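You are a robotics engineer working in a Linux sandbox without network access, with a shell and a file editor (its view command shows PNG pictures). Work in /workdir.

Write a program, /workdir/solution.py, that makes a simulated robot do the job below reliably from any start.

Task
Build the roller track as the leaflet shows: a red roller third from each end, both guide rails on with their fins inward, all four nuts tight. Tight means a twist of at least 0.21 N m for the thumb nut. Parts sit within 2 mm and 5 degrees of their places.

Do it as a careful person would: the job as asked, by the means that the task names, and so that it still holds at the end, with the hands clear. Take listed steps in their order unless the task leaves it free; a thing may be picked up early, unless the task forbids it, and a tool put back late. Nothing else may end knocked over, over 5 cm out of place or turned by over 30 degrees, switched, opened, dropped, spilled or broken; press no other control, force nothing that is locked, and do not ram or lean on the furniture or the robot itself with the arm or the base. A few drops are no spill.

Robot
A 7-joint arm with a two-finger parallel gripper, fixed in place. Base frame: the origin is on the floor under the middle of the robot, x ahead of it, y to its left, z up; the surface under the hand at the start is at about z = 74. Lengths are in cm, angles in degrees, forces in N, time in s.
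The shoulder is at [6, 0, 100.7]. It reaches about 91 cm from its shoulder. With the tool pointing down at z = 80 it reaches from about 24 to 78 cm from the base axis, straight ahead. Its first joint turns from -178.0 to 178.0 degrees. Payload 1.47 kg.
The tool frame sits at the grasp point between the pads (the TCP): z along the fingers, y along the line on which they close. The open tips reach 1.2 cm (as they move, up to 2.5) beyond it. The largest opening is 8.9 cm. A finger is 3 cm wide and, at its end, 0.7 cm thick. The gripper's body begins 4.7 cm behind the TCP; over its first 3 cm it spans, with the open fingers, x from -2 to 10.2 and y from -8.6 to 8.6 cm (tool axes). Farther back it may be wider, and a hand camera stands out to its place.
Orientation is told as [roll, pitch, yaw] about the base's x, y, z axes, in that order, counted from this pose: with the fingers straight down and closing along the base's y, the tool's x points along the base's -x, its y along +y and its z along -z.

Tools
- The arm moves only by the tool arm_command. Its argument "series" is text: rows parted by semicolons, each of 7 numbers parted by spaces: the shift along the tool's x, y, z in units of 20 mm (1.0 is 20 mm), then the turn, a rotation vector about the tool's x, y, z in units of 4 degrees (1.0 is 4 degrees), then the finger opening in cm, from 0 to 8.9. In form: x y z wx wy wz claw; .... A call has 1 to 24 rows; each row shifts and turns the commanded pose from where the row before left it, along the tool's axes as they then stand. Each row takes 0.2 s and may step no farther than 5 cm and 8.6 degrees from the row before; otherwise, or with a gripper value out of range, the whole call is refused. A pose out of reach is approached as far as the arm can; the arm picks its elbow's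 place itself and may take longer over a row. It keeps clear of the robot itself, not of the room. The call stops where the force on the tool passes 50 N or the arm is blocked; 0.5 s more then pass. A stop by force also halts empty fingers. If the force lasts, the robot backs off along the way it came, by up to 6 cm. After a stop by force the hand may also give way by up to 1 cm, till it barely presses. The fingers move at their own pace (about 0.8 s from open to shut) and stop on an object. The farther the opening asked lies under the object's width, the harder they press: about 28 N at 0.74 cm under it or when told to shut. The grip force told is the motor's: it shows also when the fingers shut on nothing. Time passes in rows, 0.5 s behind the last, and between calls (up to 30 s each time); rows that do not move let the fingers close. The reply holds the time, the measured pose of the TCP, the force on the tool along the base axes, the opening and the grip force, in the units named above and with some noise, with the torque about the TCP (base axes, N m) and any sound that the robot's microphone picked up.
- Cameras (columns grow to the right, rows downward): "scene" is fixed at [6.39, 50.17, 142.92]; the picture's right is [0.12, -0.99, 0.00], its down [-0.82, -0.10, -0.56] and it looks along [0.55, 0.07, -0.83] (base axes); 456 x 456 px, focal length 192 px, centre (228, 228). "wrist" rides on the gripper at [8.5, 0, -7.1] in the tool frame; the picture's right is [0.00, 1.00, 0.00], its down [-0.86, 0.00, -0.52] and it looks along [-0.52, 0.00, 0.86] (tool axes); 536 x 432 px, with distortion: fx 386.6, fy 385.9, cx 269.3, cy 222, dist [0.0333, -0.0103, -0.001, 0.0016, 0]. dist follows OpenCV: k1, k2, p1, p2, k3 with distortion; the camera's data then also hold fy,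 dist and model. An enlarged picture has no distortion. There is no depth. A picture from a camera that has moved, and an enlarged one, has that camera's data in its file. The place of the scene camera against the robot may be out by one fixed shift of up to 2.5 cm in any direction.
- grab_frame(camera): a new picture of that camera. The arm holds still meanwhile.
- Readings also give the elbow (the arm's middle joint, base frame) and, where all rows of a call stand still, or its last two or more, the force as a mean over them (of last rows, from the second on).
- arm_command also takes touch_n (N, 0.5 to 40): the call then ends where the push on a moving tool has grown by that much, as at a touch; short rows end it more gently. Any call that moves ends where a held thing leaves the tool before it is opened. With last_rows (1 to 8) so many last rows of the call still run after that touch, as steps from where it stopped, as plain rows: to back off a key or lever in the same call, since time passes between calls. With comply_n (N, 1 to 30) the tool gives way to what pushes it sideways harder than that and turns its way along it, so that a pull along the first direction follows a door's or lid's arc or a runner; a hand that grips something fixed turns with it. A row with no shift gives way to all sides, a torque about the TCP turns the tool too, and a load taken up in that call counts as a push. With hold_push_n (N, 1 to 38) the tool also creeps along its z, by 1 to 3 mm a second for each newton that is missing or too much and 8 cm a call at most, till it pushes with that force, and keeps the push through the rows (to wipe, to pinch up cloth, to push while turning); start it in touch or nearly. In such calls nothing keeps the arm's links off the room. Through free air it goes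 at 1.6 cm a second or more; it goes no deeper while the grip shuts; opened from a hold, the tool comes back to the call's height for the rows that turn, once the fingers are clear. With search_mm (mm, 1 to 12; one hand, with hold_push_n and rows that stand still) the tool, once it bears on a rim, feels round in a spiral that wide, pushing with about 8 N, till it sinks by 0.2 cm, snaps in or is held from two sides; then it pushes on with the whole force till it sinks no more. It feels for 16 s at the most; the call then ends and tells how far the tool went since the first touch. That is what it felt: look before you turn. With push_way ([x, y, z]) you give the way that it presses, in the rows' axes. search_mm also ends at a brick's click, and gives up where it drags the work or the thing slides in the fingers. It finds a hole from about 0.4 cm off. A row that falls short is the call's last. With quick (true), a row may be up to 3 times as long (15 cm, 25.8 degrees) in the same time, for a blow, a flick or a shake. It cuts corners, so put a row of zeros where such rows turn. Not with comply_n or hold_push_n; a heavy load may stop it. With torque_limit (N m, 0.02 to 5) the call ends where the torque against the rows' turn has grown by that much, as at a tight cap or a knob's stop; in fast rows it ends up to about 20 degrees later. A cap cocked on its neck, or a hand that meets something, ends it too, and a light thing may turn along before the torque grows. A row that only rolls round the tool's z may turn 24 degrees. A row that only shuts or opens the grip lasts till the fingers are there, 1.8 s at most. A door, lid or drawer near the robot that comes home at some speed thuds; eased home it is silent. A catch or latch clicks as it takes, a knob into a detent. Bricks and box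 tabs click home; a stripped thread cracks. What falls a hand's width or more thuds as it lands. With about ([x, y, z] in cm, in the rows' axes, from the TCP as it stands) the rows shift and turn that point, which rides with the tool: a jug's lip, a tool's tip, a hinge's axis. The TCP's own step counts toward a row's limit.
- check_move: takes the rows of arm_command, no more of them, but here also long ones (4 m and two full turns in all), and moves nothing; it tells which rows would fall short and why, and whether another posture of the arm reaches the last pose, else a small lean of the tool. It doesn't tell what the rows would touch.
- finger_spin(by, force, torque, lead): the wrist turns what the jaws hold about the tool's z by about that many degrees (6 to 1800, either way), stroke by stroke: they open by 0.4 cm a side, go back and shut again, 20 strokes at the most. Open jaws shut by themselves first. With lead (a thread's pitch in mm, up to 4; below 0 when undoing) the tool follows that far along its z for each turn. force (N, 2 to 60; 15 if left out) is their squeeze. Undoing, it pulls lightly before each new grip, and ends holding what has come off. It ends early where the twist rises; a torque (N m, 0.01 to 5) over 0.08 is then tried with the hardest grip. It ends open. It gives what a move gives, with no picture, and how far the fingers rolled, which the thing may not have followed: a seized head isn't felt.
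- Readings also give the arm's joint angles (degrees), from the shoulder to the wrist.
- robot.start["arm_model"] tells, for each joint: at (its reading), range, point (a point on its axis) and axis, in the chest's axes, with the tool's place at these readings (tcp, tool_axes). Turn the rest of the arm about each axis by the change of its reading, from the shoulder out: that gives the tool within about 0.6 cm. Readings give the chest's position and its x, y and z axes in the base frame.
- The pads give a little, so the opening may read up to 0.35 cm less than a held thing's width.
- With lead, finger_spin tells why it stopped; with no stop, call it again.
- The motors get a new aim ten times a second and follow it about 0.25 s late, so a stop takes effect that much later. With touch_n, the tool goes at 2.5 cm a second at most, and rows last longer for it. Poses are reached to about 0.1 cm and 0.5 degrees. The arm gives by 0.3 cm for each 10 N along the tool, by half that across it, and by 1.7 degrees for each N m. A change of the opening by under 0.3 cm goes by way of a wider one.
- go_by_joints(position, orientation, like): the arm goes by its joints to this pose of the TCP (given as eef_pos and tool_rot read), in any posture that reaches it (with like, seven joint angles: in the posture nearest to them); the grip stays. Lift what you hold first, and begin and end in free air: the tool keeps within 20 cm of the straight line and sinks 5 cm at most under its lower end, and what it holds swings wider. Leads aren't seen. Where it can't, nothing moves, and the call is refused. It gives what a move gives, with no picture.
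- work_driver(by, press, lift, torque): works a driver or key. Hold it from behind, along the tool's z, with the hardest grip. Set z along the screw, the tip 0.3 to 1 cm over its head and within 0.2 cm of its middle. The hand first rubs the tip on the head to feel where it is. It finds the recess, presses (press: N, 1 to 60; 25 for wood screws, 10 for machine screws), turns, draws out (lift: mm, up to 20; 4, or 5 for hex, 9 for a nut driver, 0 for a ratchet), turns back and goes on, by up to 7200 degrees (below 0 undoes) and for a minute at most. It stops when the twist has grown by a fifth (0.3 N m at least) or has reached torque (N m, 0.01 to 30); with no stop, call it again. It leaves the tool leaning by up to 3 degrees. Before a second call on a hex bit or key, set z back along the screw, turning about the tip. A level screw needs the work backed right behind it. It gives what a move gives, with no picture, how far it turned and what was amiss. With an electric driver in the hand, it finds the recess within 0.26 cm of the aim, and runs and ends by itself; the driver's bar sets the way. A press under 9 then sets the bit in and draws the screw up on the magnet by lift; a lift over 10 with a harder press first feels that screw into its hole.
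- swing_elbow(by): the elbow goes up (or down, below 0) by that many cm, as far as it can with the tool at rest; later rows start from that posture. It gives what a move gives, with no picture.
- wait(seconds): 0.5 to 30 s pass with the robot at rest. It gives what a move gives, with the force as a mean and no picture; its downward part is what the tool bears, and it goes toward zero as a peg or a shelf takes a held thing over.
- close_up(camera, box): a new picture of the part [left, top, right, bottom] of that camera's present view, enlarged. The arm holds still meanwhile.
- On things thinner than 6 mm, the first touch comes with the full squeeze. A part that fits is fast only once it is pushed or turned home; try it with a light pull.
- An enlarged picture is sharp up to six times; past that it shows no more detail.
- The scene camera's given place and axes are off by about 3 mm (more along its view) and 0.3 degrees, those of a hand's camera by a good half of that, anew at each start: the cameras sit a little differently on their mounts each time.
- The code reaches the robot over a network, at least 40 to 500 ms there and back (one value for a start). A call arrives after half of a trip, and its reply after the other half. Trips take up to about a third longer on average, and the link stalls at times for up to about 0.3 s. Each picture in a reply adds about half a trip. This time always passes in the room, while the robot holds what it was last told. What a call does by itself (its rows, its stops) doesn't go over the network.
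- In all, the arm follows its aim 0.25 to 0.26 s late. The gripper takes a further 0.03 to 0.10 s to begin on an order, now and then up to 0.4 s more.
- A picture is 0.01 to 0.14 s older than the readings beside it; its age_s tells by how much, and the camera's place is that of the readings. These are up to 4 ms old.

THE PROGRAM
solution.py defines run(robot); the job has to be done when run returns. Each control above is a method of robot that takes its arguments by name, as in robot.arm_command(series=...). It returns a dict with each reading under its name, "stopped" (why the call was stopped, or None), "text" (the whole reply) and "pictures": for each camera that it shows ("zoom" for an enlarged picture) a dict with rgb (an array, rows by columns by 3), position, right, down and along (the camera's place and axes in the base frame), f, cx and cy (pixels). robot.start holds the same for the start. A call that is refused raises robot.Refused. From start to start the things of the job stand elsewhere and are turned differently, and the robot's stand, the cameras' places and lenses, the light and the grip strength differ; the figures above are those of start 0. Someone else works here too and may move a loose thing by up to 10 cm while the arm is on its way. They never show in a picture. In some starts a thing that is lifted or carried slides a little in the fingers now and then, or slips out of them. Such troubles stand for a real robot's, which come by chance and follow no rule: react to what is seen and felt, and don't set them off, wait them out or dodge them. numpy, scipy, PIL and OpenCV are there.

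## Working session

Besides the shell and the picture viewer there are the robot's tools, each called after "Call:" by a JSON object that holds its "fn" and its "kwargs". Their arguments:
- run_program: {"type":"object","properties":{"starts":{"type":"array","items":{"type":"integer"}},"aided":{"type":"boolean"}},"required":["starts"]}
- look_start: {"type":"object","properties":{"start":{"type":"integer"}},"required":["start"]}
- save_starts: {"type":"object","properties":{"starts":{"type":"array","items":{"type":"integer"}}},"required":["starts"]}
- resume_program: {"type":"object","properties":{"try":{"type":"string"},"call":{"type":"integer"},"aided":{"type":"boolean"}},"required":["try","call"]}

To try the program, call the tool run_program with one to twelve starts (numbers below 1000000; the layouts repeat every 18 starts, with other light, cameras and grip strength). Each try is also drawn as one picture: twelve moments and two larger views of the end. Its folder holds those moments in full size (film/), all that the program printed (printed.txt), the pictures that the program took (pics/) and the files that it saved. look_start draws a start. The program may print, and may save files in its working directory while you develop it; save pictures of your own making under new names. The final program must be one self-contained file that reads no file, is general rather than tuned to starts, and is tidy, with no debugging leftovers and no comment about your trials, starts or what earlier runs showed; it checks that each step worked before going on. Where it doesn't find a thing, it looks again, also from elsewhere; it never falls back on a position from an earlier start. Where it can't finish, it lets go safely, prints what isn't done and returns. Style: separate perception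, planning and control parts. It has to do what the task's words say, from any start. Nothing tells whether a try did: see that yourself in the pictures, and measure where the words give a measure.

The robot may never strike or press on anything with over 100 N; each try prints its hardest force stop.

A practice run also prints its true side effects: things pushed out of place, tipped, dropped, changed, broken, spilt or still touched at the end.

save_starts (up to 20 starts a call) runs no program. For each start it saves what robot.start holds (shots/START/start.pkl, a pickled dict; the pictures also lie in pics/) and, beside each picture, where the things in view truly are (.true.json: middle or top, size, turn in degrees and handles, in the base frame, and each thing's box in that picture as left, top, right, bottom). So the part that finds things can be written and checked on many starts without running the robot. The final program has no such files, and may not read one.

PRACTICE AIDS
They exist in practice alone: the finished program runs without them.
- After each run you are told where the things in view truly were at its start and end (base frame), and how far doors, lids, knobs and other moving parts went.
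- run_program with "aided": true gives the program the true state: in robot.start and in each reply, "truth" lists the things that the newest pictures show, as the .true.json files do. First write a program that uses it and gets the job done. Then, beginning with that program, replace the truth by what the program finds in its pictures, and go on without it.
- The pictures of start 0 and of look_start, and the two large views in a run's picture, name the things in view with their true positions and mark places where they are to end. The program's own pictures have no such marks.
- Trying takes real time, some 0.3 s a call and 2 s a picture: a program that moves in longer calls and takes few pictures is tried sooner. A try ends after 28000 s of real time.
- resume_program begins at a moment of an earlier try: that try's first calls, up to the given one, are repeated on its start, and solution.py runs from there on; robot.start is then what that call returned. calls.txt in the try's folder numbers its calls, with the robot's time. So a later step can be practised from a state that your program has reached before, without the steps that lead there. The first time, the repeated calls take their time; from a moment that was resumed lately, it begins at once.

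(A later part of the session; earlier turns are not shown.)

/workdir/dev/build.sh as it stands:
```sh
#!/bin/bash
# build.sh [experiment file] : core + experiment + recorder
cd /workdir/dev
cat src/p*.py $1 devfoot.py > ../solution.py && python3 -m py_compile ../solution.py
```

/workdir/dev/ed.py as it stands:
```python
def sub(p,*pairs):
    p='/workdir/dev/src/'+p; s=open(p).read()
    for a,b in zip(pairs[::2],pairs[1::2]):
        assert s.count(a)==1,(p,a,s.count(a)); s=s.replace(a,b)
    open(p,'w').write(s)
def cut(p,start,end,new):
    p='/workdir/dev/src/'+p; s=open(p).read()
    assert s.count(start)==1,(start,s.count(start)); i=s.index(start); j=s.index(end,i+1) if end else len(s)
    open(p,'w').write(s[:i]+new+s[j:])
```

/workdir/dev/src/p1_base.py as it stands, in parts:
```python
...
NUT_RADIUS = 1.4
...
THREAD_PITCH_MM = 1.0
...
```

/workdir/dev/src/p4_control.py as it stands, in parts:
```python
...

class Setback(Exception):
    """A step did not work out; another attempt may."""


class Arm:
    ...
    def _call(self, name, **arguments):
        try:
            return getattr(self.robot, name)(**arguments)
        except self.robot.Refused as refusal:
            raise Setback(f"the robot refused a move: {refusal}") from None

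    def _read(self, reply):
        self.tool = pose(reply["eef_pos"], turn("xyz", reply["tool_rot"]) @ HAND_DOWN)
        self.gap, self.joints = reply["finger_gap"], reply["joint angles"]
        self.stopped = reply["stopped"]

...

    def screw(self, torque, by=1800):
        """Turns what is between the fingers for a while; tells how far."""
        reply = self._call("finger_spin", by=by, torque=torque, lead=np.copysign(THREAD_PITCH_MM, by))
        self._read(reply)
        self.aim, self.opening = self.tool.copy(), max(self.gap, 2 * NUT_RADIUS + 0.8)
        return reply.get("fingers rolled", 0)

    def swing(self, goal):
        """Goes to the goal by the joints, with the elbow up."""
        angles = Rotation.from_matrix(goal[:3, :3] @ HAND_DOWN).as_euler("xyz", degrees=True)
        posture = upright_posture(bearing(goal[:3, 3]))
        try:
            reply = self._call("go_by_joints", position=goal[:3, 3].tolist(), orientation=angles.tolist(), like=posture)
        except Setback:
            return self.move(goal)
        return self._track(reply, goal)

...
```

```bash
cd /workdir/dev; cat > /tmp/e.py <<'EOF'
exec(open('ed.py').read())
cut('p4_control.py', "    def screw(self", "    def swing(self", '''    def screw(self, torque):
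        """Turns what is between the fingers for a spell, or till the twist reaches the torque."""
        self._read(self._call("finger_spin", by=SPELL, torque=torque, lead=THREAD_PITCH_MM))
        self.aim, self.opening = self.tool.copy(), max(self.gap, 2 * NUT_RADIUS + 0.8)

''')
sub('p4_control.py', 'class Setback(Exception):', 'SPELL = 1800                       # degrees of turning asked for in one call\n\n\nclass Setback(Exception):')
EOF
python3 /tmp/e.py; sed -n 1,20p src/p4_control.py; grep -n "screw" src/*.py x_all.py; ./build.sh; cat src/p2b_parts.py
```

```text
# =============================================================================
# Control
# =============================================================================

SPELL = 1800                       # degrees of turning asked for in one call


class Setback(Exception):
    """A step did not work out; another attempt may."""


class Arm:
    """Moves the hand between poses in the base frame and takes pictures."""

    def __init__(self, robot):
        self.robot = robot
        self.opening = OPEN
        self.correction = np.eye(4)
src/p4_control.py:109:    def screw(self, torque):
src/p5_job.py:371:        """Sets the nut on its stud, unless it is there already, and screws it down."""
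src/p5_job.py:414:            arm.screw(torque)
x_all.py:17:    self.arm.screw(0.3,500); self.arm.move(hover(self.arm.aim,self.scene),step=1.5)


# ---- The loose things --------------------------------------------------------

def outline(solids, covers, view, placement):
    """The edges of the outline that placed convex solids show to a camera above them, but for what `covers` hide."""
    def flatten(points):
        rays = apply(placement, points) - view.camera[:3, 3]
        return np.float32(100 * rays[:, :2] / np.maximum(-rays[:, 2:], 0.5))

    step = 0.007 * max(view.camera[2, 3] - placement[2, 3], 8)
    hulls = [solid[cv2.convexHull(flatten(solid), returnPoints=False).ravel()] for solid in solids + covers]
    pieces = []
    for hull in hulls[:len(solids)]:
        sides = np.roll(hull, -1, axis=0) - hull
        lengths = np.linalg.norm(sides, axis=1)
        ends = np.cumsum(lengths)
        runs = np.arange(step / 2, ends[-1], step)
        index = np.searchsorted(ends, runs)
        tangents = sides[index] / lengths[index, None]
        points = hull[index] + tangents * (runs - ends[index] + lengths[index])[:, None]
        bare = np.ones(len(points), bool)
        for other in (flatten(other) for other in hulls if other is not hull):
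            bare &= [cv2.pointPolygonTest(other, tuple(map(float, spot)), True) < 0.02 for spot in flatten(points)]
        pieces.append((points[bare], tangents[bare], hull.mean(axis=0) - points[bare]))
    return Edges(*map(np.vstack, zip(*pieces)))


class Kind:
    """What a kind of thing looks like.

    `image` is high on it, by `contrast` at least.  The search looks for a rectangle of `half_size` round `centre`,
    with the thing's origin `rest_z` above the bench.  `solids` give its outline, of which the share `clarity` must
    show, and `ends` are the points that tell how far it is from a place.  The fingers close on it across `width`,
    round `core`, along the axes marked in `pinched`, even if they stop `shortfall` too high; `play` is how far it
    may then be off along and about the tool's axes.  It is carried with `headroom` under it, and let go with
    `leeway` on each side.  `upsets` are the ways it may lie after a fall.
    """
    covers = upsets = []
    flanks = (-1, 1)
    turns = slides = (0,)
    rest_z, clarity = 0.0, 0.7
    core = (0, 0, 0)
    colour = body = alike = None

    def edges(self, view, placement):
        return outline(self.solids, self.covers, view, placement)

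    def axes(self, placement):
        """The axes along and about which `spread` counts."""
        return placement

    def centred(self, point, rotation=np.eye(3)):
        """The pose that has the thing's centre at the point."""
        return pose(point - rotation @ self.centre, rotation)

    def underside(self, placement):
        return apply(placement, np.vstack(self.solids))[:, 2].min()

    def resting(self, spot, rotation):
        """The pose that has the thing's centre over the spot, and its underside level with it."""
        placement = self.centred(spot, rotation)
        return raised(placement, spot[2] - self.underside(placement))

    def coloured(self, view, placement):
        return self.colour is None or view.colour(apply(placement, self.body)) == self.colour

    def genuine(self, view, placement):
        """Whether the details are right, where an outline has been found."""
        return True


class Roller(Kind):
    contrast = 0.14
    half_size, centre, rest_z, yaws = (ROLLER_HALF_BODY, ROLLER_RADIUS), (0, 0, 0), REST_Z, range(0, 180, 5)
    spread = (1, 1, 1.0, 0, 6, 5)
    ends = box((-ROLLER_HALF_BODY, ROLLER_HALF_BODY), (0,), (0,))
    width, pinched, play = 2 * ROLLER_RADIUS, (0, 1, 1), (0.5, 0.05, 0.3, 0, 4, 0.3)
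    viewing_distance, shortfall, headroom, leeway = 26, 0.45, 1.3, 0.25
    covers = [turned([(end * ROLLER_HALF_BODY, PIN_RADIUS + 0.08), (end * ROLLER_HALF_LENGTH, PIN_RADIUS + 0.08)], 0)
              for end in (-1, 1)]
    body = box(np.linspace(-5, 5, 21), (-0.3, 0, 0.3), (0,))

    def __init__(self, colour):
        self.name, self.colour = f"{colour} roller", colour
        self.image = View.redness if colour == "red" else View.darkness
        radius = ROLLER_RADIUS - (0.022 if colour == "red" else 0.006)     # a glossy rim mirrors what lies round it
        self.solids = [turned([(end * (ROLLER_HALF_BODY - inset), radius - ROLLER_CHAMFER + inset)
                               for end in (-1, 1) for inset in (0, ROLLER_CHAMFER)], 0)]

    def genuine(self, view, placement):
        """The body must end in paler pins."""
        image, steps = self.image(view), []
        for end in (-1, 1):
            body, pin = (apply(placement, box(end * np.array(xs), (-0.15, 0, 0.15), (z,)))
                         for xs, z in (((4.6, 5.0), 0.4), ((6.0, 6.15, 6.3), 0.25)))
            if view.shows(pin).all():
                steps.append(np.median(view.values(image, body)) - np.percentile(view.values(image, pin), 30))
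        return bool(steps) and min(steps) > 0.06 and max(steps) > self.contrast

    def blocks(self, placement):
        return [Block(placement, (-5.75, 5.75), (0, 0), (0, 0), ROLLER_RADIUS)]


class Rail(Kind):
    name = "rail"
    image, contrast = staticmethod(View.yellowness), 0.16
    half_size, centre, yaws = (RAIL_HALF_LENGTH, 1.2), (0, 0.3, RAIL_THICKNESS), range(0, 360, 3)
    flanks = (-1,)
    clarity = 0.58                 # it may lie in a heap with the other one
    turns, slides = (0, 180), (0, -1.3, 1.3)
    upsets = [turn("xyz", (roll, pitch, yaw)) for yaw in turns for roll, pitch in ((131.7, 0), (-90, 0), (0, 7), (0, -7))]
    spread = (1, 1, 1.5, 3, 3, 3)
    ends = box((-STUD_X, STUD_X), (0, RAIL_FRONT), (0,))
    width, core, pinched, play = FIN_THICKNESS, (0, FIN_Y, 0), (0, 1, 0), (0.5, 0.05, 0.3, 0, 3, 0.1)
    viewing_distance, shortfall, headroom, leeway = 36, 0.5, 2.0, 0.4
    solids = [box((-RAIL_HALF_LENGTH, RAIL_HALF_LENGTH), (RAIL_BACK, RAIL_FRONT), (0, RAIL_THICKNESS)),
              np.vstack([box((-half, half), FIN_FACES, (z,))
                         for half, z in ((FIN_HALF_FOOT, RAIL_THICKNESS), (FIN_HALF_TOP, FIN_TOP))])]

    def edges(self, view, placement):
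        pieces, outward = [super().edges(view, placement)], np.c_[ring(1, 24), np.zeros(24)]
        for x in (-STUD_X, STUD_X):
            rim, eye = (x, 0, 0) + RAIL_HOLE_RADIUS * outward, view.eye(placement) - (x, 0, 0)
            rim[:, 2] = np.where(eye[2] * (outward @ eye) > 0, RAIL_THICKNESS, 0)
            pieces.append((rim, np.cross((0, 0, 1), outward), outward))
        return Edges(*map(np.vstack, zip(*pieces)))

    def alike(self, points, beside):
        """Which edge points have the other rail beside them; the ends and the holes must show all the same."""
        return (beside.min(axis=1) > 2 * self.contrast) & (np.abs(points[:, 0]) < STUD_X - 0.5)

    def blocks(self, placement):
        return [Block(placement, (-RAIL_HALF_LENGTH, RAIL_HALF_LENGTH), (RAIL_BACK, RAIL_FRONT), (0, RAIL_THICKNESS)),
                Block(placement, (-FIN_HALF_FOOT, FIN_HALF_FOOT), FIN_FACES, (0, FIN_TOP))]


class FallenRail(Rail):
    """A rail that is held by its plate, as its fin cannot be reached."""
    width, core, pinched = RAIL_THICKNESS, (0, 0, RAIL_THICKNESS / 2), (0, 0, 1)
    leeway = 0.3


class Nut(Kind):
    name = "nut"
    image, contrast = staticmethod(View.darkness), 0.14
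    half_size, centre, yaws = (NUT_RADIUS, NUT_RADIUS), NUT_HEAD, (0,)
    spread = (1, 1, 1.0, 15, 15, 15)
    ends = box((0,), (0,), (0, NUT_HEIGHT))
    width, core, pinched, play = 2 * NUT_RADIUS, NUT_HEAD, (1, 1, 0), (0.5, 0.06, 0, 0, 0, 0)
    viewing_distance, shortfall, headroom, leeway = 24, 0.25, 0.9, 0.4
    solids = [turned([(COLLAR_HEIGHT, NUT_RADIUS - 0.05), (NUT_HEIGHT - 0.1, NUT_RADIUS - 0.03),
                      (NUT_HEIGHT, NUT_RADIUS - 0.1)], 2),
              turned([(0, COLLAR_RADIUS), (COLLAR_HEIGHT, COLLAR_RADIUS)], 2)]
    colour, body = "black", turned([(NUT_HEAD[2], 0.85)], 2)
    upsets = [turn("z", yaw) @ turn("y", 90) for yaw in range(0, 360, 45)]

    def axes(self, placement):
        return pose(apply(placement, NUT_HEAD))

    def face(self, view, placement):
        """The height of the face that looks at the camera, or None if the nut is seen from its side."""
        eye = view.eye(placement)
        return None if abs(eye[2]) < 0.55 * np.linalg.norm(eye) else NUT_HEIGHT * (eye[2] > 0)

    def edges(self, view, placement):
        pieces, face = [super().edges(view, placement)], self.face(view, placement)
        if face is not None and np.linalg.norm(view.eye(placement)) < 20:
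            outward = np.c_[ring(1, 24), np.zeros(24)]
            pieces.append(((0, 0, face) + NUT_HOLE_RADIUS * outward, np.cross((0, 0, 1), outward), -outward))
        return Edges(*map(np.vstack, zip(*pieces)))

    def hole(self, view, placement):
        """How much darker the picture is where the hole should be than round it."""
        face = self.face(view, placement)
        if face is None:
            return 0.0
        rim, middle = (view.values(view.brightness(), apply(placement, turned([(face, r) for r in radii], 2)))
                       for radii in ((0.5, 0.6), (0.1, 0.2, 0.27)))
        return rim.mean() - middle.mean()

    def genuine(self, view, placement):
        """The nut must be in full view, and a face that is near enough to tell must have a hole in it."""
        face = self.face(view, placement)
        if not view.shows(apply(placement, self.body)).all():
            return False
        if face is None or np.linalg.norm(view.eye(placement)) > 32:
            return True
        rim, middle = (view.values(view.brightness(), apply(placement, turned([(face, r) for r in radii], 2)))
                       for radii in ((0.65,), (0.1, 0.25, 0.4)))
        return np.abs(middle - np.median(rim)).max() > 0.12

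    def blocks(self, placement):
        return [Block(placement, (-0.6, 0.6), (-0.6, 0.6), (0.65, 0.65), 0.75)]


class Leaflet(Kind):
    name = "leaflet"
    image, contrast = staticmethod(View.whiteness), 0.06
    half_size, centre, yaws = (LEAFLET_HALF_WIDTH, 0.7), (0, 0.7, 0), range(0, 360, 3)
    flanks = (-1,)
    spread = (3, 1, 0, 2, 0, 3)
    leaning = pose(rotation=turn("x", -LEAFLET_LEAN))
    solids = [apply(leaning, box((-LEAFLET_HALF_WIDTH, LEAFLET_HALF_WIDTH), (0, 0.1), (0, LEAFLET_HEIGHT)))]

    def edges(self, view, placement):
        face = rectangle(-LEAFLET_HALF_WIDTH, LEAFLET_HALF_WIDTH, 0.2, LEAFLET_HEIGHT, 0)
        return Edges(*(vectors @ turn("x", 90 - LEAFLET_LEAN).T for vectors in polygon_edges([face])))

    def blocks(self, placement):
        width = (-LEAFLET_HALF_WIDTH, LEAFLET_HALF_WIDTH)
        return [Block(placement @ self.leaning, width, (0, 1), (0, LEAFLET_HEIGHT)),
                Block(placement, width, (6, 20), (0, 11))]


RED_ROLLER, BLACK_ROLLER = Roller("red"), Roller("black")
RAIL, FALLEN_RAIL, NUT, LEAFLET = Rail(), FallenRail(), Nut(), Leaflet()
ROLLERS = (RED_ROLLER, BLACK_ROLLER)

Part = namedtuple("Part", "kind pose sureness")
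Part.__doc__ = "A part where it was last seen, with the share of its outline that showed sharply."
Place = namedtuple("Place", "kind pose name")
Place.__doc__ = "Where a part is to go."


LEVEL = (1, 1, 0, 0, 0, 1)         # the freedom of a thing that stays level


def search(kind, view, bench):
    """Rough poses at which a patch of the kind's size stands out from what lies beside it."""
    plan = Plan.under([view], bench + kind.rest_z + kind.centre[2], 0.2)
    image, shown = plan.redraw(view, kind.image(view))
    image[~shown] = np.median(image[shown])
    length, width = kind.half_size
    ticks = np.arange(-int(length / plan.cell) - 8, int(length / plan.cell) + 9) * plan.cell
    grid, scores = np.stack(np.meshgrid(ticks, ticks), axis=-1), []
    for yaw in kind.yaws:
        along, across = np.moveaxis(grid @ turn("z", yaw)[:2, :2], -1, 0)
        beyond = np.maximum(np.abs(along) - length, np.abs(across) - width)
        inner, flanks = beyond < -0.15, [(beyond > 0.1) & (beyond < 0.8) & (side * across > 0) for side in kind.flanks]
        scores.append(np.min([cv2.filter2D(image, -1, np.float32(inner / inner.sum() - flank / flank.sum()))
                              for flank in flanks], axis=0))
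    scores, poses = np.array(scores) * shown, []
    while scores.max() > kind.contrast and len(poses) < 24:
        choice, row, column = np.unravel_index(scores.argmax(), scores.shape)
        poses.append(flat_pose(*plan.place(column, row), plan.z, kind.yaws[choice]))
        local = np.abs(apply(inverse(poses[-1]), plan.points))
        near = (local[..., 0] < 1.6 * length) & (local[..., 1] < width + 0.9)
        for index in np.flatnonzero(np.abs(wrap(np.subtract(kind.yaws, kind.yaws[choice]), 180)) < 200 / length):
            scores[index][near] = 0
    return poses


def fit_part(kind, views, guesses, spread=None, reaches=(12, 6, 3, 1.5), axes=None):
    """Refines the best of several guesses at a pose, which may be off by `spread` along and about `axes` or its own."""
    images = [kind.image(view) for view in views]
    spread = np.maximum(kind.spread if spread is None else spread, 1e-4)
    slack = 1.0 + 0.04 * views[-1].focal[0] / np.linalg.norm(views[-1].eye(guesses[0])[1:])

    def refine(guess):
        pivot = kind.axes(guess) if axes is None else axes
        local = inverse(pivot) @ guess
        fit = fit_edges(views, images, kind.edges, lambda values, view: (pivot @ small_pose(values) @ local, view.camera),
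                        spread, reaches, kind.contrast / 4, slack, kind.alike)
        return pivot @ small_pose(fit.values) @ local, fit

    return max(map(refine, guesses), key=lambda result: result[1].merit())


def refit(part, views, bench, guesses=()):
    """The part's pose by several views, and whether it lies plainly: level and upright, on the bench or in its rest.

    With more than two views, all the ways that it may lie are tried.
    """
    kind, guesses = part.kind, [part.pose, *guesses]
    if kind is NUT:
        return refit_nut(part, views, bench)
    placement, fit = fit_part(kind, views, guesses)
    if kind is RAIL and len(views) > 2 and fit.support < 0.95:
< truncated lines 304-385 >
...p', fit.support, 'off', off, kind.coloured(views[-1], placement))  #DEV
    return fit.support > 0.5 and np.all(off < (0.35, 0.35, 0.75)) and kind.coloured(views[-1], placement)


def share_shown(kind, view, placement):
    return view.shows(apply(placement, kind.edges(view, placement).points)).mean()


def sharpness(kind, view, placement):
    """The share of the outline in view that stands out strongly, as a shadow's does not."""
    points, *_, shown = find_edges(view, kind.image(view), kind.edges(view, placement), placement, view.camera, 2.5,
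                                   0.7 * kind.contrast, kind.alike)
    return len(points) / max(shown, 1)


def overlap(view, a, b):
    """The share of the pixels of two parts that they have in common."""
    first, second = (view.mask([apply(part.pose, solid) for solid in part.kind.solids], 0) for part in (a, b))
    return np.sum(first & second) / max(1, np.sum(first | second))


def deviation(kind, a, b):
    """How far apart two poses put a part, at the most; a roller may be either way round."""
    ends, others = apply(a, kind.ends), apply(b, kind.ends)
    ways = (others, others[::-1]) if kind in ROLLERS else (others,)
    return min(np.linalg.norm(ends - way, axis=1).max() for way in ways)


def find_leaflet(views, frame):
    """The pose of the leaflet that stands behind the frame, if the first view shows its foot."""
    guesses = [rough @ pose(-np.array(LEAFLET.centre)) for rough in search(LEAFLET, views[0], frame[2, 3])
               if apply(inverse(frame), rough[:3, 3])[1] > WALL_OUTER + 4 and rough[:3, 1] @ frame[:3, 1] > 0.5]
    if not guesses:
        return None
    placement, fit = fit_part(LEAFLET, views, [guesses[0] @ pose((x, 0, 0)) for x in (-4, -2, 0, 2, 4)])
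    return placement if fit.support > 0.4 else None


def bench_tint(views, frame):
    """The tint of the bare bench, as the strip in front of the frame has it."""
    strip = apply(frame, box(range(-12, 13), (-10, -11, -12, -13), (0,)))
    return np.median(np.concatenate([view.values(view.tint(), strip)[view.shows(strip)] for view in views]))


def free_bench(view, part, scene):
    """A function that tells how far points on the bench are from the nearest thing but the frame and this part."""
    plan = Plan.under([view], scene.bench, 0.15, limit=40)
    image, shown = plan.redraw(view, np.log(cv2.GaussianBlur(view.rgb, (0, 0), 1.0) + 12))
    slope = np.hypot(cv2.Sobel(image, -1, 1, 0), cv2.Sobel(image, -1, 0, 1)).max(axis=2) / (8 * plan.cell)
    bare = shown & (slope < 0.45) & (np.abs(plan.redraw(view, view.tint())[0] - scene.tint) < 0.05)
    own = plan.redraw(view, view.mask([apply(part.pose, solid) for solid in part.kind.solids + part.kind.covers], 3))[0]
    own = cv2.dilate(own, cv2.getStructuringElement(cv2.MORPH_ELLIPSE, (11, 11) if part.kind is NUT else (7, 7))) > 0
    room = cv2.distanceTransform(np.uint8(bare | own | scene.over_frame(plan.points, 0.6)), cv2.DIST_L2, 5) * plan.cell

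    def distance(points):
        return cv2.remap(room, np.float32((points[None, :, :2] - plan.low) / plan.cell), None, cv2.INTER_LINEAR)[0]

    return distance


# ---- Rollers that have fallen onto the frame ---------------------------------

def resting_rollers(frame, seats, yaws):
    """The middles and directions with which a roller can lie on the frame, and on rollers seated at these x."""
    grid = box(np.arange(-65, 66) * SLOT_PITCH / 10, np.arange(-20, 21) * 0.4, np.radians(yaws))
    ways = np.c_[np.cos(grid[:, 2]), np.sin(grid[:, 2])]
    runs = np.array([0.8, 2, 3, 4, 4.8, 5.6, 6.0, 6.4], np.float32)
    radii = np.where(runs > ROLLER_HALF_BODY, PIN_RADIUS, ROLLER_RADIUS)
    in_slot = np.where(runs > ROLLER_HALF_BODY, SEAT_Z, FRAME_TOP + PIN_RADIUS)

    def axis_heights(end):
        x, y = grid[:, :1] + end * runs * ways[:, :1], np.abs(grid[:, 1:2] + end * runs * ways[:, 1:])
        slotted = (np.abs(wrap(x - SLOT_X[0], SLOT_PITCH)) < SLOT_HALF_MOUTH) & (np.abs(x) < SLOT_X[-1] + 1)
        heights = np.select([(np.abs(x) > FRAME_HALF_LENGTH) | (y > WALL_OUTER), y < COMB_INNER, slotted & (y < WALL_INNER)],
                            [radii, FRAME_FLOOR + radii, in_slot], FRAME_TOP + radii)
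        for seat in seats:
            rise = ((radii + ROLLER_RADIUS) ** 2 - (x - seat) ** 2) * (y < ROLLER_HALF_BODY)
            heights = np.maximum(heights, (rise > 0) * (SEAT_Z + np.sqrt(rise.clip(0))))
        return np.float32(heights)

    back, front = axis_heights(-1)[:, :, None], axis_heights(1)[:, None, :]
    slopes = (front - back) / (runs[:, None] + runs)
    levels = (back + slopes * runs[:, None]).reshape(len(grid), -1)
    directions = np.c_[ways, slopes.reshape(len(grid), -1)[np.arange(len(grid)), levels.argmax(axis=1)]]
    directions /= np.linalg.norm(directions, axis=1, keepdims=True)
    return apply(frame, np.c_[grid[:, :2], levels.max(axis=1)]), directions @ frame[:3, :3].T


def roller_pose(middle, direction):
    return pose(middle, turn("z", heading(direction)) @ turn("y", -np.degrees(np.arcsin(direction[2]))))


def along_rollers(view, image, middles, directions, spots):
    """The image at spots that are given by their distances along and across each roller; 0 where it is not seen."""
    across = np.cross(directions, view.camera[:3, 3] - middles)
    across /= np.linalg.norm(across, axis=1, keepdims=True)
    values = []
    for run, offset in spots:
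        pixels = np.round(view.project(middles + run * directions + offset * across)).astype(int)
        values.append(np.where(view.sees(pixels), image[pixels[:, 1] % view.height, pixels[:, 0] % view.width], np.nan))
    return np.array(values)


def outlined_roller(kind, views, frame, seats):
    """The pose of a roller on the frame whose outline all the views show, other than the seated ones."""
    middles, directions = resting_rollers(frame, seats, range(0, 180, 3))
    sides, ends = list(product(np.linspace(-5.2, 5.2, 6), (-1, 1))), list(product((-1, 1), (-0.3, 0.3)))
    inner = [(run, 0.53 * side) for run, side in sides] + [(5.2 * end, offset) for end, offset in ends]
    outer = [(run, 0.9 * side) for run, side in sides] + [(6.2 * end, offset) for end, offset in ends]
    scores = 0
    for view in views:
        image = cv2.GaussianBlur(kind.image(view), (0, 0), 0.8)
        steps = np.subtract(*(along_rollers(view, image, middles, directions, spots) for spots in (inner, outer)))
        scores += np.nansum(np.tanh(2 * steps / kind.contrast), axis=0)
    for _ in range(4):
        best = scores.argmax()
        guess = roller_pose(middles[best], directions[best])
        placement, fit = fit_part(kind, views, [guess], np.multiply(kind.spread, 0.4), (4, 2.5, 1.5))
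        REC.note('outlined', apply(inverse(frame), placement[:3, 3]), heading(placement[:3, 0]) - heading(frame[:3, 0]), tilt(placement), 'score', scores[best] / 16 / len(views), 'sup', fit.support, 'dev', deviation(kind, guess, placement), [kind.coloured(view, placement) for view in views])  #DEV
        if fit.support > 0.84 and deviation(kind, guess, placement) < 1 and kind.coloured(views[0], placement) \
                and all(deviation(kind, frame @ flat_pose(seat, 0, SEAT_Z, 90), placement) > 1.2 for seat in seats):
            return placement
        scores[np.linalg.norm(np.cross(middles - middles[best], directions[best]), axis=1) < 0.9] = 0
    return None


def covering_roller(views, frame, seats):
    """The pose of a black roller that lies on the seated ones, where it only shows by the pale teeth that it hides."""
    middles, directions = resting_rollers(frame, seats, [90])
    spots = list(product(np.linspace(-5.6, 5.6, 57), (-0.5, -0.25, 0, 0.25, 0.5)))
    scores = 0
    for view in views:
        tops = cv2.erode(view.mask([apply(frame, top) for top in frame_tops()], 0), np.ones((3, 3), np.uint8))
        green = view.rgb[..., 1]
        black = view.rgb.max(axis=2) < 0.5 * np.median(green[(tops > 0) & (view.fingers == 0)])
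        scores += np.nansum(along_rollers(view, np.where(black, 1.0 * tops, -0.5), middles, directions, spots), axis=0)
    best = scores.argmax()
    REC.note('covering', apply(inverse(frame), middles[best]), directions[best, 2], scores[best])  #DEV
    return roller_pose(middles[best], directions[best]) if scores[best] > 5 else None


def fallen_roller(kind, views, scene):
    """A roller that lies on the frame outside the filled places, if the views show one."""
    seats = [apply(inverse(scene.frame), place.pose[:3, 3])[0] for place in scene.filled if place.kind in ROLLERS]
    placement = outlined_roller(kind, views, scene.frame, seats)
    if placement is None and kind is BLACK_ROLLER:
        placement = covering_roller(views, scene.frame, seats)
    return None if placement is None else Part(kind, placement, 1.0)


# ---- What is known of the bench ----------------------------------------------

class Scene:
    """The frame, the leaflet, the loose parts where they were last seen, and the places that are filled."""

    def __init__(self, frame):
        self.frame, self.bench = frame, frame[2, 3]
        self.leaflet = self.tint = None
        self.parts, self.filled = [], []

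    def walls(self, top=FRAME_TOP):
        return [Block(self.frame, (-FRAME_HALF_LENGTH, FRAME_HALF_LENGTH), (side * COMB_INNER, side * WALL_OUTER), (0, top))
                for side in (-1, 1)]

    def board(self):
        return [] if self.leaflet is None else LEAFLET.blocks(self.leaflet)

    def screens(self):
        return self.walls(FRAME_TOP - 0.2) + self.board()

    def obstacles(self, but=None):
        return self.board() + self.work(but)

    def work(self, but=None):
        blocks = self.walls()
        blocks += [Block(self.frame, (x, x), (y, y), (0, STUD_TOP - 0.3), 0.3)
                   for x in (-STUD_X, STUD_X) for y in (-STUD_Y, STUD_Y)]
        blocks.append(Block(self.frame, (-FRAME_HALF_LENGTH, FRAME_HALF_LENGTH), (-COMB_INNER, COMB_INNER), (0, FRAME_FLOOR)))
        for thing in self.parts + self.filled:
            if thing is not but:
                blocks += thing.kind.blocks(thing.pose)
        return blocks

    def over_frame(self, points, margin=0.0):
        local = np.abs(apply(inverse(self.frame), points))
        return (local[..., 0] < FRAME_HALF_LENGTH + margin) & (local[..., 1] < WALL_OUTER + margin)

    def loose(self, kind):
        return [part for part in self.parts if part.kind is kind]

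    def forget(self, part):
        self.parts = [other for other in self.parts if other is not part]

    def replace(self, part, placement):
        self.forget(part)
        self.parts.append(part._replace(pose=placement))
        return self.parts[-1]

    def has(self, place):
        return any(other is place for other in self.filled)

    def vacate(self, place):
        self.filled = [other for other in self.filled if other is not place]

    def update(self, view, kinds):
        """Takes in what the view shows of these kinds, and drops what it ought to show but does not."""
        self.parts = [part for part in self.parts if part.kind in kinds]
        for kind in kinds:
            for old in self.loose(kind):
                if share_shown(kind, view, old.pose) > 0.9:
                    self.forget(old)
            for new in self._sightings(kind, view):
                twins = [old for old in self.loose(kind) if self._coincide(old, new) or overlap(view, old, new) > 0.7]
                if all(old.sureness <= new.sureness + 0.1 for old in twins) \
                        and not any(self._in_line(place, new, view) for place in self.filled if place.kind is kind):
                    for old in twins:
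                        self.forget(old)
                    self.parts.append(new)

    @staticmethod
    def _coincide(a, b, shifts=((0, 0, 0),), margin=0.4):
        """Whether two parts lie the same way, with the middle of b, shifted by one of the shifts, in a."""
        middles = apply(b.pose, b.kind.centre) + shifts
        return abs(a.pose[:3, 0] @ b.pose[:3, 0]) > 0.97 * (a.kind is not NUT) \
            and min(block.distance(middles).min() for block in a.kind.blocks(a.pose)) < margin

    def _in_line(self, place, part, view):
        """Whether what was taken for a loose part is the one at the place, at a height that was misjudged."""
        ray = apply(part.pose, part.kind.centre) - view.camera[:3, 3]
        return self._coincide(place, part, np.outer(np.linspace(-4, 4, 81), ray / np.linalg.norm(ray)), 0.0)

    def _guesses(self, kind, view, rough, rotations):
        """Poses in line with a rough one, on the bench or in a rest, and on the frame where that is in line too."""
        eye, guesses = view.camera[:3, 3], []
        for rotation, floor in product(rotations, (self.bench, self.bench + FRAME_TOP)):
            rotation = rough[:3, :3] @ rotation
            height = apply(kind.resting(np.r_[0, 0, floor], rotation), kind.centre)[2]
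            height = max(height, self.bench + kind.rest_z)
            middle = eye + (rough[:3, 3] - eye) * (height - eye[2]) / (rough[2, 3] - eye[2])
            if floor == self.bench or self.over_frame(middle):
                guesses += [kind.centred(middle, rotation) @ pose((slide, 0, 0)) for slide in kind.slides]
        return [guess for guess in guesses if share_shown(kind, view, guess) > 0.3]

    def _sightings(self, kind, view):
        """The parts of a kind that the view shows: most lie level, but one that has fallen may lie anyhow."""
        upright = [turn("z", yaw) for yaw in kind.turns]
        spread = np.multiply(kind.spread, (1, 1, 0.1 if kind is NUT else 1, 1, 1, 1))
        for rough in search(kind, view, self.bench):
            guesses = self._guesses(kind, view, rough, upright)
            if not guesses:
                continue
            placement, fit = fit_part(kind, [view], guesses, spread * LEVEL)
            if kind in ROLLERS and not kind.coloured(view, placement):
                continue
            for upsets in ([], kind.upsets) if kind is RAIL else (kind.upsets,):
                if fit.support > 0.85 and kind.genuine(view, placement):
                    break
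                other, better = fit_part(kind, [view], guesses + self._guesses(kind, view, rough, upsets), spread)
                needed = max(0.8, fit.support + 0.1) if kind is NUT else fit.support - 0.02
                if better.support > needed and abs(other[2, 3] - self.bench - 3) < 4:
                    placement, fit = other, better
            shown, sharp = share_shown(kind, view, placement), sharpness(kind, view, placement)
            if shown > 0.9:
                clear = min(fit.support, sharp + 0.1) > kind.clarity
            else:
                clear = min(fit.support, sharp + 0.1) > Kind.clarity and shown > 0.4 and (kind is not NUT or tilt(placement) < 20)
            if clear and kind.coloured(view, placement) and kind.genuine(view, placement):
                yield Part(kind, placement, shown * sharp)
```

Call:
{"fn": "run_program", "kwargs": {"starts": [100,101,102,103,104,105,106,107]}}

```text
start 100: the program ran to its end; ended at 1441 s after 367 calls; force stops 0; side effects: none; picture: runs/025_start100/film.png
truly, at the start (base frame, cm): roller middle [11.6, 52.1, 75.6], turned -50.0 degrees; roller middle [13.7, 49.6, 75.6], turned -50.0 degrees; brake roller middle [20.1, 42.0, 75.6], turned -50.0 degrees; roller middle [15.8, 47.1, 75.6], turned -50.0 degrees; roller middle [18.0, 44.6, 75.6], turned -50.0 degrees; roller middle [58.6, 15.8, 75.6], turned -26.0 degrees; roller middle [61.5, 14.3, 75.6], turned -26.0 degrees; brake roller middle [55.7, 17.2, 75.6], turned -26.0 degrees; roller middle [64.5, 12.9, 75.6], turned -26.0 degrees; roller middle [67.5, 11.4, 75.6], turned -26.0 degrees; guide rail middle [48.4, 45.4, 75.1], turned -51.0 degrees; guide rail middle [53.9, 49.5, 75.1], turned 138.0 degrees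; thumb nut middle [31.2, 58.6, 74.7], turned 25.0 degrees; thumb nut middle [66.8, 26.9, 74.7], turned -157.0 degrees; thumb nut middle [77.1, 22.0, 74.7], turned -122.0 degrees; roller rest middle [15.9, 47.1, 74.9], turned -50.0 degrees
truly, at the end (base frame, cm): roller middle [34.0, 43.5, 76.8], turned -45.0 degrees; roller middle [35.9, 41.6, 76.8], turned -45.0 degrees; brake roller middle [37.7, 39.8, 76.8], turned -45.0 degrees; roller middle [39.5, 38.0, 76.8], turned -45.0 degrees; roller middle [41.4, 36.1, 76.8], turned -45.0 degrees; roller middle [43.2, 34.3, 76.8], turned -45.0 degrees; roller middle [45.0, 32.5, 76.8], turned -45.0 degrees; brake roller middle [46.8, 30.6, 76.8], turned -45.0 degrees; roller middle [48.7, 28.8, 76.8], turned -45.0 degrees; roller middle [50.6, 27.0, 76.8], turned -45.0 degrees; guide rail middle [47.2, 40.2, 78.7], turned -45.0 degrees; guide rail middle [37.3, 30.2, 78.7], turned 135.0 degrees; thumb nut middle [26.9, 40.3, 78.8], turned -15.0 degrees; thumb nut middle [37.2, 50.6, 78.8], turned -17.0 degrees; thumb nut middle [47.4, 19.8, 78.8], turned 176.0 degrees; thumb nut middle [57.7, 30.1, 78.8], turned -137.0 degrees
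The roller track is built.

start 101: the program ran to its end; ended at 1265 s after 448 calls; force stops 0; side effects: none; picture: runs/025_start101/film.png
truly, at the start (base frame, cm): roller middle [25.1, 57.1, 75.6], turned -47.0 degrees; roller middle [27.3, 54.7, 75.6], turned -47.0 degrees; brake roller middle [34.0, 47.4, 75.6], turned -47.0 degrees; roller middle [29.5, 52.2, 75.6], turned -47.0 degrees; roller middle [31.8, 49.8, 75.6], turned -47.0 degrees; roller middle [65.2, 18.7, 75.6], turned -63.0 degrees; roller middle [66.6, 15.9, 75.6], turned -63.0 degrees; brake roller middle [63.6, 21.6, 75.6], turned -63.0 degrees; roller middle [68.2, 12.9, 75.6], turned -63.0 degrees; roller middle [69.7, 9.9, 75.6], turned -63.0 degrees; guide rail middle [62.4, 40.0, 75.1], turned -43.0 degrees; guide rail middle [56.8, 53.5, 75.1], turned 137.0 degrees; thumb nut middle [36.7, 59.4, 74.7], turned 54.0 degrees; thumb nut middle [35.9, 73.3, 74.7], turned -58.0 degrees; thumb nut middle [47.5, 16.9, 74.7], turned -43.0 degrees; thumb nut middle [79.0, 25.5, 74.7], turned -83.0 degrees
truly, at the end (base frame, cm): roller middle [41.1, 43.5, 76.8], turned -45.0 degrees; roller middle [42.9, 41.6, 76.8], turned -45.0 degrees; brake roller middle [44.8, 39.8, 76.8], turned -45.0 degrees; roller middle [48.4, 36.1, 76.8], turned -45.0 degrees; roller middle [46.6, 38.0, 76.8], turned -45.0 degrees; roller middle [50.2, 34.3, 76.8], turned -45.0 degrees; roller middle [52.1, 32.5, 76.8], turned -45.0 degrees; brake roller middle [53.9, 30.6, 76.8], turned -45.0 degrees; roller middle [55.8, 28.8, 76.8], turned -45.0 degrees; roller middle [57.6, 27.0, 76.8], turned -45.0 degrees; guide rail middle [54.4, 40.2, 78.8], turned -45.0 degrees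; guide rail middle [44.4, 30.3, 78.7], turned 135.0 degrees; thumb nut middle [33.9, 40.3, 78.8], turned 26.0 degrees; thumb nut middle [35.9, 73.3, 74.7], turned -58.0 degrees; thumb nut middle [54.4, 19.8, 78.8], turned -67.0 degrees; thumb nut middle [79.0, 25.5, 74.7], turned -83.0 degrees
near guide rail: the fingers met something on the way down
near right nut: the nut did not get tight: it turns too hard, or the strokes slip, at about 0.28 N m
near right nut: the part slipped out of the fingers
near right nut: the part slipped out of the fingers
near right nut: the part slipped out of the fingers
near right nut: the part slipped out of the fingers
near right nut: the part slipped out of the fingers
near right nut: the part slipped out of the fingers
near right nut: the part slipped out of the fingers
Stopped: gave up on the near right nut
Not done: near right nut, far left nut, far right nut.

start 102: the program ran to its end; ended at 1433 s after 418 calls; force stops 0; side effects: none; picture: runs/025_start102/film.png
truly, at the start (base frame, cm): roller middle [18.2, 50.7, 75.6], turned -34.0 degrees; roller middle [20.9, 48.8, 75.6], turned -34.0 degrees; brake roller middle [29.1, 43.2, 75.6], turned -34.0 degrees; roller middle [23.7, 46.9, 75.6], turned -34.0 degrees; roller middle [26.4, 45.1, 75.6], turned -34.0 degrees; roller middle [61.3, 14.0, 75.6], turned -54.0 degrees; roller middle [63.2, 11.4, 75.6], turned -54.0 degrees; brake roller middle [59.4, 16.7, 75.6], turned -54.0 degrees; roller middle [65.2, 8.7, 75.6], turned -54.0 degrees; roller middle [67.1, 6.0, 75.6], turned -54.0 degrees; guide rail middle [53.4, 38.8, 75.1], turned -42.0 degrees; guide rail middle [53.2, 50.4, 75.1], turned 134.0 degrees; thumb nut middle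 [72.5, 19.4, 74.7], turned 96.0 degrees; thumb nut middle [65.3, -6.0, 74.7], turned -2.0 degrees; roller rest middle [63.2, 11.3, 74.9], turned -54.0 degrees
truly, at the end (base frame, cm): roller middle [37.5, 40.0, 76.8], turned -45.0 degrees; roller middle [39.4, 38.1, 76.8], turned -45.0 degrees; brake roller middle [41.2, 36.3, 76.8], turned -45.0 degrees; roller middle [43.1, 34.5, 76.8], turned -45.0 degrees; roller middle [44.9, 32.7, 76.8], turned -45.0 degrees; roller middle [46.7, 30.8, 76.8], turned -45.0 degrees; roller middle [48.6, 29.0, 76.8], turned -45.0 degrees; brake roller middle [50.4, 27.2, 76.8], turned -45.0 degrees; roller middle [54.0, 23.4, 76.8], turned -45.0 degrees; roller middle [52.3, 25.3, 76.8], turned -45.0 degrees; guide rail middle [50.8, 36.6, 78.7], turned -45.0 degrees; guide rail middle [40.9, 26.7, 78.7], turned 135.0 degrees; thumb nut middle [30.4, 36.8, 78.8], turned -80.0 degrees; thumb nut middle [40.7, 47.1, 78.8], turned -138.0 degrees; thumb nut middle [61.2, 26.6, 78.8], turned 3.0 degrees; leaflet middle [63.4, 66.5, 87.3], turned -44.0 degrees
near guide rail: the fingers did not close on the part
far guide rail: there is no room for the fingers
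The roller track is built.

start 103: the program ran to its end; ended at 1417 s after 399 calls; force stops 0; side effects: none; picture: runs/025_start103/film.png
truly, at the start (base frame, cm): roller middle [11.9, 45.5, 75.6], turned -37.0 degrees; roller middle [14.5, 43.5, 75.6], turned -37.0 degrees; brake roller middle [22.3, 37.5, 75.6], turned -37.0 degrees; roller middle [17.1, 41.5, 75.6], turned -37.0 degrees; roller middle [19.7, 39.5, 75.6], turned -37.0 degrees; roller middle [55.7, 6.8, 75.6], turned -58.0 degrees; roller middle [57.4, 4.0, 75.6], turned -58.0 degrees; brake roller middle [54.0, 9.6, 75.6], turned -58.0 degrees; roller middle [59.1, 1.2, 75.6], turned -58.0 degrees; roller middle [60.9, -1.7, 75.6], turned -58.0 degrees; guide rail middle [53.4, 35.7, 75.1], turned -45.0 degrees; guide rail middle [57.8, 40.3, 75.1], turned 135.0 degrees; thumb nut middle [32.0, 20.0, 74.7], turned 76.0 degrees; thumb nut middle [40.4, 60.4, 74.7], turned 49.0 degrees; thumb nut middle [66.9, 15.5, 74.7], turned 106.0 degrees; thumb nut middle [82.1, 18.7, 74.7], turned 133.0 degrees
truly, at the end (base frame, cm): roller middle [34.1, 36.4, 76.8], turned -45.0 degrees; roller middle [35.8, 34.6, 76.8], turned -45.0 degrees; brake roller middle [37.7, 32.8, 76.8], turned -45.0 degrees; roller middle [39.6, 31.0, 76.8], turned -45.0 degrees; roller middle [41.4, 29.1, 76.8], turned -45.0 degrees; roller middle [43.2, 27.3, 76.8], turned -45.0 degrees; roller middle [45.0, 25.4, 76.8], turned -45.0 degrees; brake roller middle [46.8, 23.5, 76.8], turned -45.0 degrees; roller middle [48.7, 21.8, 76.8], turned -45.0 degrees; roller middle [50.5, 19.8, 76.8], turned -45.0 degrees; guide rail middle [47.2, 33.0, 78.7], turned -45.0 degrees; guide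 rail middle [37.4, 23.2, 78.7], turned 135.0 degrees; thumb nut middle [26.9, 33.2, 78.8], turned 65.0 degrees; thumb nut middle [37.2, 43.6, 78.8], turned 9.0 degrees; thumb nut middle [57.7, 23.1, 78.8], turned 101.0 degrees; leaflet middle [75.1, 47.6, 87.3], turned -48.0 degrees
near guide rail: the fingers met something on the way down
The roller track is built.

start 104: the program ran to its end; ended at 1419 s after 427 calls; force stops 0; side effects: none; picture: runs/025_start104/film.png
truly, at the start (base frame, cm): roller middle [18.0, 63.0, 75.6], turned -50.0 degrees; roller middle [20.1, 60.5, 75.6], turned -50.0 degrees; brake roller middle [26.4, 52.9, 75.6], turned -50.0 degrees; roller middle [22.2, 58.0, 75.6], turned -50.0 degrees; roller middle [24.3, 55.4, 75.6], turned -50.0 degrees; roller middle [57.5, 19.9, 75.6], turned -56.0 degrees; roller middle [59.3, 17.3, 75.6], turned -56.0 degrees; brake roller middle [55.7, 22.6, 75.6], turned -56.0 degrees; roller middle [61.2, 14.5, 75.6], turned -56.0 degrees; roller middle [63.1, 11.7, 75.6], turned -56.0 degrees; guide rail middle [56.5, 43.8, 75.1], turned -46.0 degrees; guide rail middle [54.0, 54.4, 75.1], turned 130.0 degrees; thumb nut middle [29.4, 67.6, 74.7], turned 12.0 degrees; roller rest middle [22.2, 57.9, 74.9], turned -50.0 degrees
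truly, at the end (base frame, cm): roller middle [35.8, 48.7, 76.8], turned -45.0 degrees; roller middle [34.0, 50.5, 76.8], turned -45.0 degrees; brake roller middle [37.7, 46.9, 76.8], turned -45.0 degrees; roller middle [39.6, 45.1, 76.8], turned -45.0 degrees; roller middle [41.4, 43.2, 76.8], turned -45.0 degrees; roller middle [43.2, 41.4, 76.8], turned -45.0 degrees; roller middle [45.1, 39.5, 76.8], turned -45.0 degrees; brake roller middle [46.8, 37.7, 76.8], turned -45.0 degrees; roller middle [48.8, 35.9, 76.8], turned -45.0 degrees; roller middle [50.6, 34.1, 76.8], turned -45.0 degrees; guide rail middle [47.3, 47.2, 78.7], turned -45.0 degrees; guide rail middle [37.4, 37.3, 78.7], turned 135.0 degrees; thumb nut middle [37.2, 57.7, 78.8], turned -28.0 degrees; thumb nut middle [57.7, 37.2, 78.8], turned -21.0 degrees; thumb nut middle [47.4, 26.9, 78.8], turned 80.0 degrees; leaflet middle [60.9, 75.7, 87.3], turned -55.0 degrees
The roller track is built.

start 105: the program ran to its end; ended at 1343 s after 371 calls; force stops 0; side effects: none; picture: runs/025_start105/film.png
truly, at the start (base frame, cm): roller middle [44.5, 28.4, 75.6], turned -87.0 degrees; roller middle [44.7, 25.1, 75.6], turned -87.0 degrees; brake roller middle [45.3, 15.2, 75.6], turned -87.0 degrees; roller middle [44.9, 21.8, 75.6], turned -87.0 degrees; roller middle [45.1, 18.5, 75.6], turned -87.0 degrees; roller middle [45.7, -29.2, 75.6], turned -62.0 degrees; roller middle [47.2, -32.0, 75.6], turned -62.0 degrees; brake roller middle [44.1, -26.3, 75.6], turned -62.0 degrees; roller middle [48.7, -35.0, 75.6], turned -62.0 degrees; roller middle [50.3, -37.9, 75.6], turned -62.0 degrees; guide rail middle [65.6, -8.1, 75.1], turned -90.0 degrees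; guide rail middle [70.5, -7.3, 75.1], turned 88.0 degrees; thumb nut middle [60.7, 14.0, 74.7], turned 3.0 degrees; thumb nut middle [64.2, 28.2, 74.7], turned -180.0 degrees; thumb nut middle [67.6, -29.8, 74.7], turned 44.0 degrees; thumb nut middle [65.5, -43.6, 74.7], turned -142.0 degrees
truly, at the end (base frame, cm): roller middle [54.8, 6.7, 76.8], turned -90.0 degrees; roller middle [54.8, 4.1, 76.8], turned -90.0 degrees; brake roller middle [54.7, 1.4, 76.8], turned -90.0 degrees; roller middle [54.8, -1.1, 76.8], turned -90.0 degrees; roller middle [54.8, -3.8, 76.8], turned -90.0 degrees; roller middle [54.9, -6.3, 76.8], turned -90.0 degrees; roller middle [54.8, -8.9, 76.8], turned -90.0 degrees; brake roller middle [54.8, -11.5, 76.8], turned -90.0 degrees; roller middle [54.7, -14.1, 76.8], turned -90.0 degrees; roller middle [54.8, -16.7, 76.8], turned -90.0 degrees; guide rail middle [61.8, -5.1, 78.7], turned -90.0 degrees; guide rail middle [47.8, -5.0, 78.7], turned 90.0 degrees; thumb nut middle [47.5, 9.5, 78.8], turned 47.0 degrees; thumb nut middle [62.1, 9.5, 78.8], turned -160.0 degrees; thumb nut middle [47.5, -19.5, 78.8], turned 17.0 degrees; thumb nut middle [62.1, -19.5, 78.8], turned -152.0 degrees
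The roller track is built.

start 106: the program ran to its end; ended at 1301 s after 370 calls; force stops 0; side effects: none; picture: runs/025_start106/film.png
truly, at the start (base frame, cm): roller middle [13.8, 53.9, 75.6], turned -40.0 degrees; roller middle [16.4, 51.8, 75.6], turned -40.0 degrees; brake roller middle [24.0, 45.5, 75.6], turned -40.0 degrees; roller middle [18.9, 49.7, 75.6], turned -40.0 degrees; roller middle [21.5, 47.6, 75.6], turned -40.0 degrees; roller middle [50.7, 13.7, 75.6], turned -52.0 degrees; roller middle [52.6, 11.2, 75.6], turned -52.0 degrees; brake roller middle [48.6, 16.3, 75.6], turned -52.0 degrees; roller middle [54.7, 8.6, 75.6], turned -52.0 degrees; roller middle [56.8, 5.9, 75.6], turned -52.0 degrees; guide rail middle [57.0, 38.9, 75.1], turned -43.0 degrees; guide rail middle [55.8, 48.6, 75.1], turned 132.0 degrees; thumb nut middle [34.4, 59.4, 74.7], turned 157.0 degrees; thumb nut middle [26.9, 65.5, 74.7], turned 162.0 degrees; thumb nut middle [31.6, 26.7, 74.7], turned -47.0 degrees; thumb nut middle [80.0, 27.2, 74.7], turned -117.0 degrees
truly, at the end (base frame, cm): roller middle [34.1, 43.5, 76.8], turned -45.0 degrees; roller middle [35.9, 41.6, 76.8], turned -45.0 degrees; brake roller middle [37.6, 39.8, 76.8], turned -45.0 degrees; roller middle [39.6, 38.0, 76.8], turned -45.0 degrees; roller middle [41.4, 36.1, 76.8], turned -45.0 degrees; roller middle [43.2, 34.3, 76.8], turned -45.0 degrees; roller middle [45.1, 32.5, 76.8], turned -45.0 degrees; brake roller middle [46.9, 30.7, 76.8], turned -45.0 degrees; roller middle [48.6, 28.8, 76.8], turned -45.0 degrees; roller middle [50.6, 26.9, 76.8], turned -45.0 degrees; guide rail middle [47.3, 40.2, 78.7], turned -45.0 degrees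; guide rail middle [37.3, 30.3, 78.7], turned 135.0 degrees; thumb nut middle [37.2, 50.6, 78.8], turned 159.0 degrees; thumb nut middle [57.7, 30.1, 78.8], turned 90.0 degrees; thumb nut middle [26.9, 40.3, 78.8], turned -64.0 degrees; thumb nut middle [47.4, 19.8, 78.8], turned -168.0 degrees
The roller track is built.

start 107: the program ran to its end; ended at 1479 s after 439 calls; force stops 0; side effects: none; picture: runs/025_start107/film.png
truly, at the start (base frame, cm): roller middle [17.1, 54.5, 75.6], turned -52.0 degrees; roller middle [19.1, 51.9, 75.6], turned -52.0 degrees; brake roller middle [25.2, 44.1, 75.6], turned -52.0 degrees; roller middle [21.1, 49.3, 75.6], turned -52.0 degrees; roller middle [23.2, 46.7, 75.6], turned -52.0 degrees; roller middle [63.2, 19.3, 75.6], turned -53.0 degrees; roller middle [65.1, 16.7, 75.6], turned -53.0 degrees; brake roller middle [61.2, 22.0, 75.6], turned -53.0 degrees; roller middle [67.1, 14.1, 75.6], turned -53.0 degrees; roller middle [69.1, 11.4, 75.6], turned -53.0 degrees; guide rail middle [50.6, 47.3, 75.1], turned -46.0 degrees; guide rail middle [54.9, 52.5, 75.1], turned 137.0 degrees; thumb nut middle [32.2, 31.5, 74.7], turned -45.0 degrees; thumb nut middle [36.2, 67.7, 74.7], turned 61.0 degrees; thumb nut middle [68.3, 37.5, 74.7], turned -86.0 degrees; thumb nut middle [79.2, 21.0, 74.7], turned -177.0 degrees
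truly, at the end (base frame, cm): roller middle [37.5, 47.0, 76.8], turned -45.0 degrees; roller middle [39.4, 45.2, 76.8], turned -45.0 degrees; brake roller middle [41.2, 43.3, 76.8], turned -45.0 degrees; roller middle [43.0, 41.4, 76.8], turned -45.0 degrees; roller middle [45.0, 39.7, 76.8], turned -45.0 degrees; roller middle [46.7, 37.9, 76.8], turned -45.0 degrees; roller middle [52.2, 32.3, 76.8], turned -45.0 degrees; brake roller middle [50.4, 34.1, 76.8], turned -45.0 degrees; roller middle [48.6, 36.0, 76.8], turned -45.0 degrees; roller middle [54.1, 30.4, 76.8], turned -45.0 degrees; guide rail middle [50.7, 43.7, 78.7], turned -45.0 degrees; guide rail middle [40.9, 33.7, 78.7], turned 135.0 degrees; thumb nut middle [30.4, 43.8, 78.8], turned -66.0 degrees; thumb nut middle [40.7, 54.2, 78.8], turned 2.0 degrees; thumb nut middle [50.9, 23.3, 78.8], turned -113.0 degrees; thumb nut middle [61.2, 33.7, 78.8], turned -170.0 degrees
The roller track is built.
```

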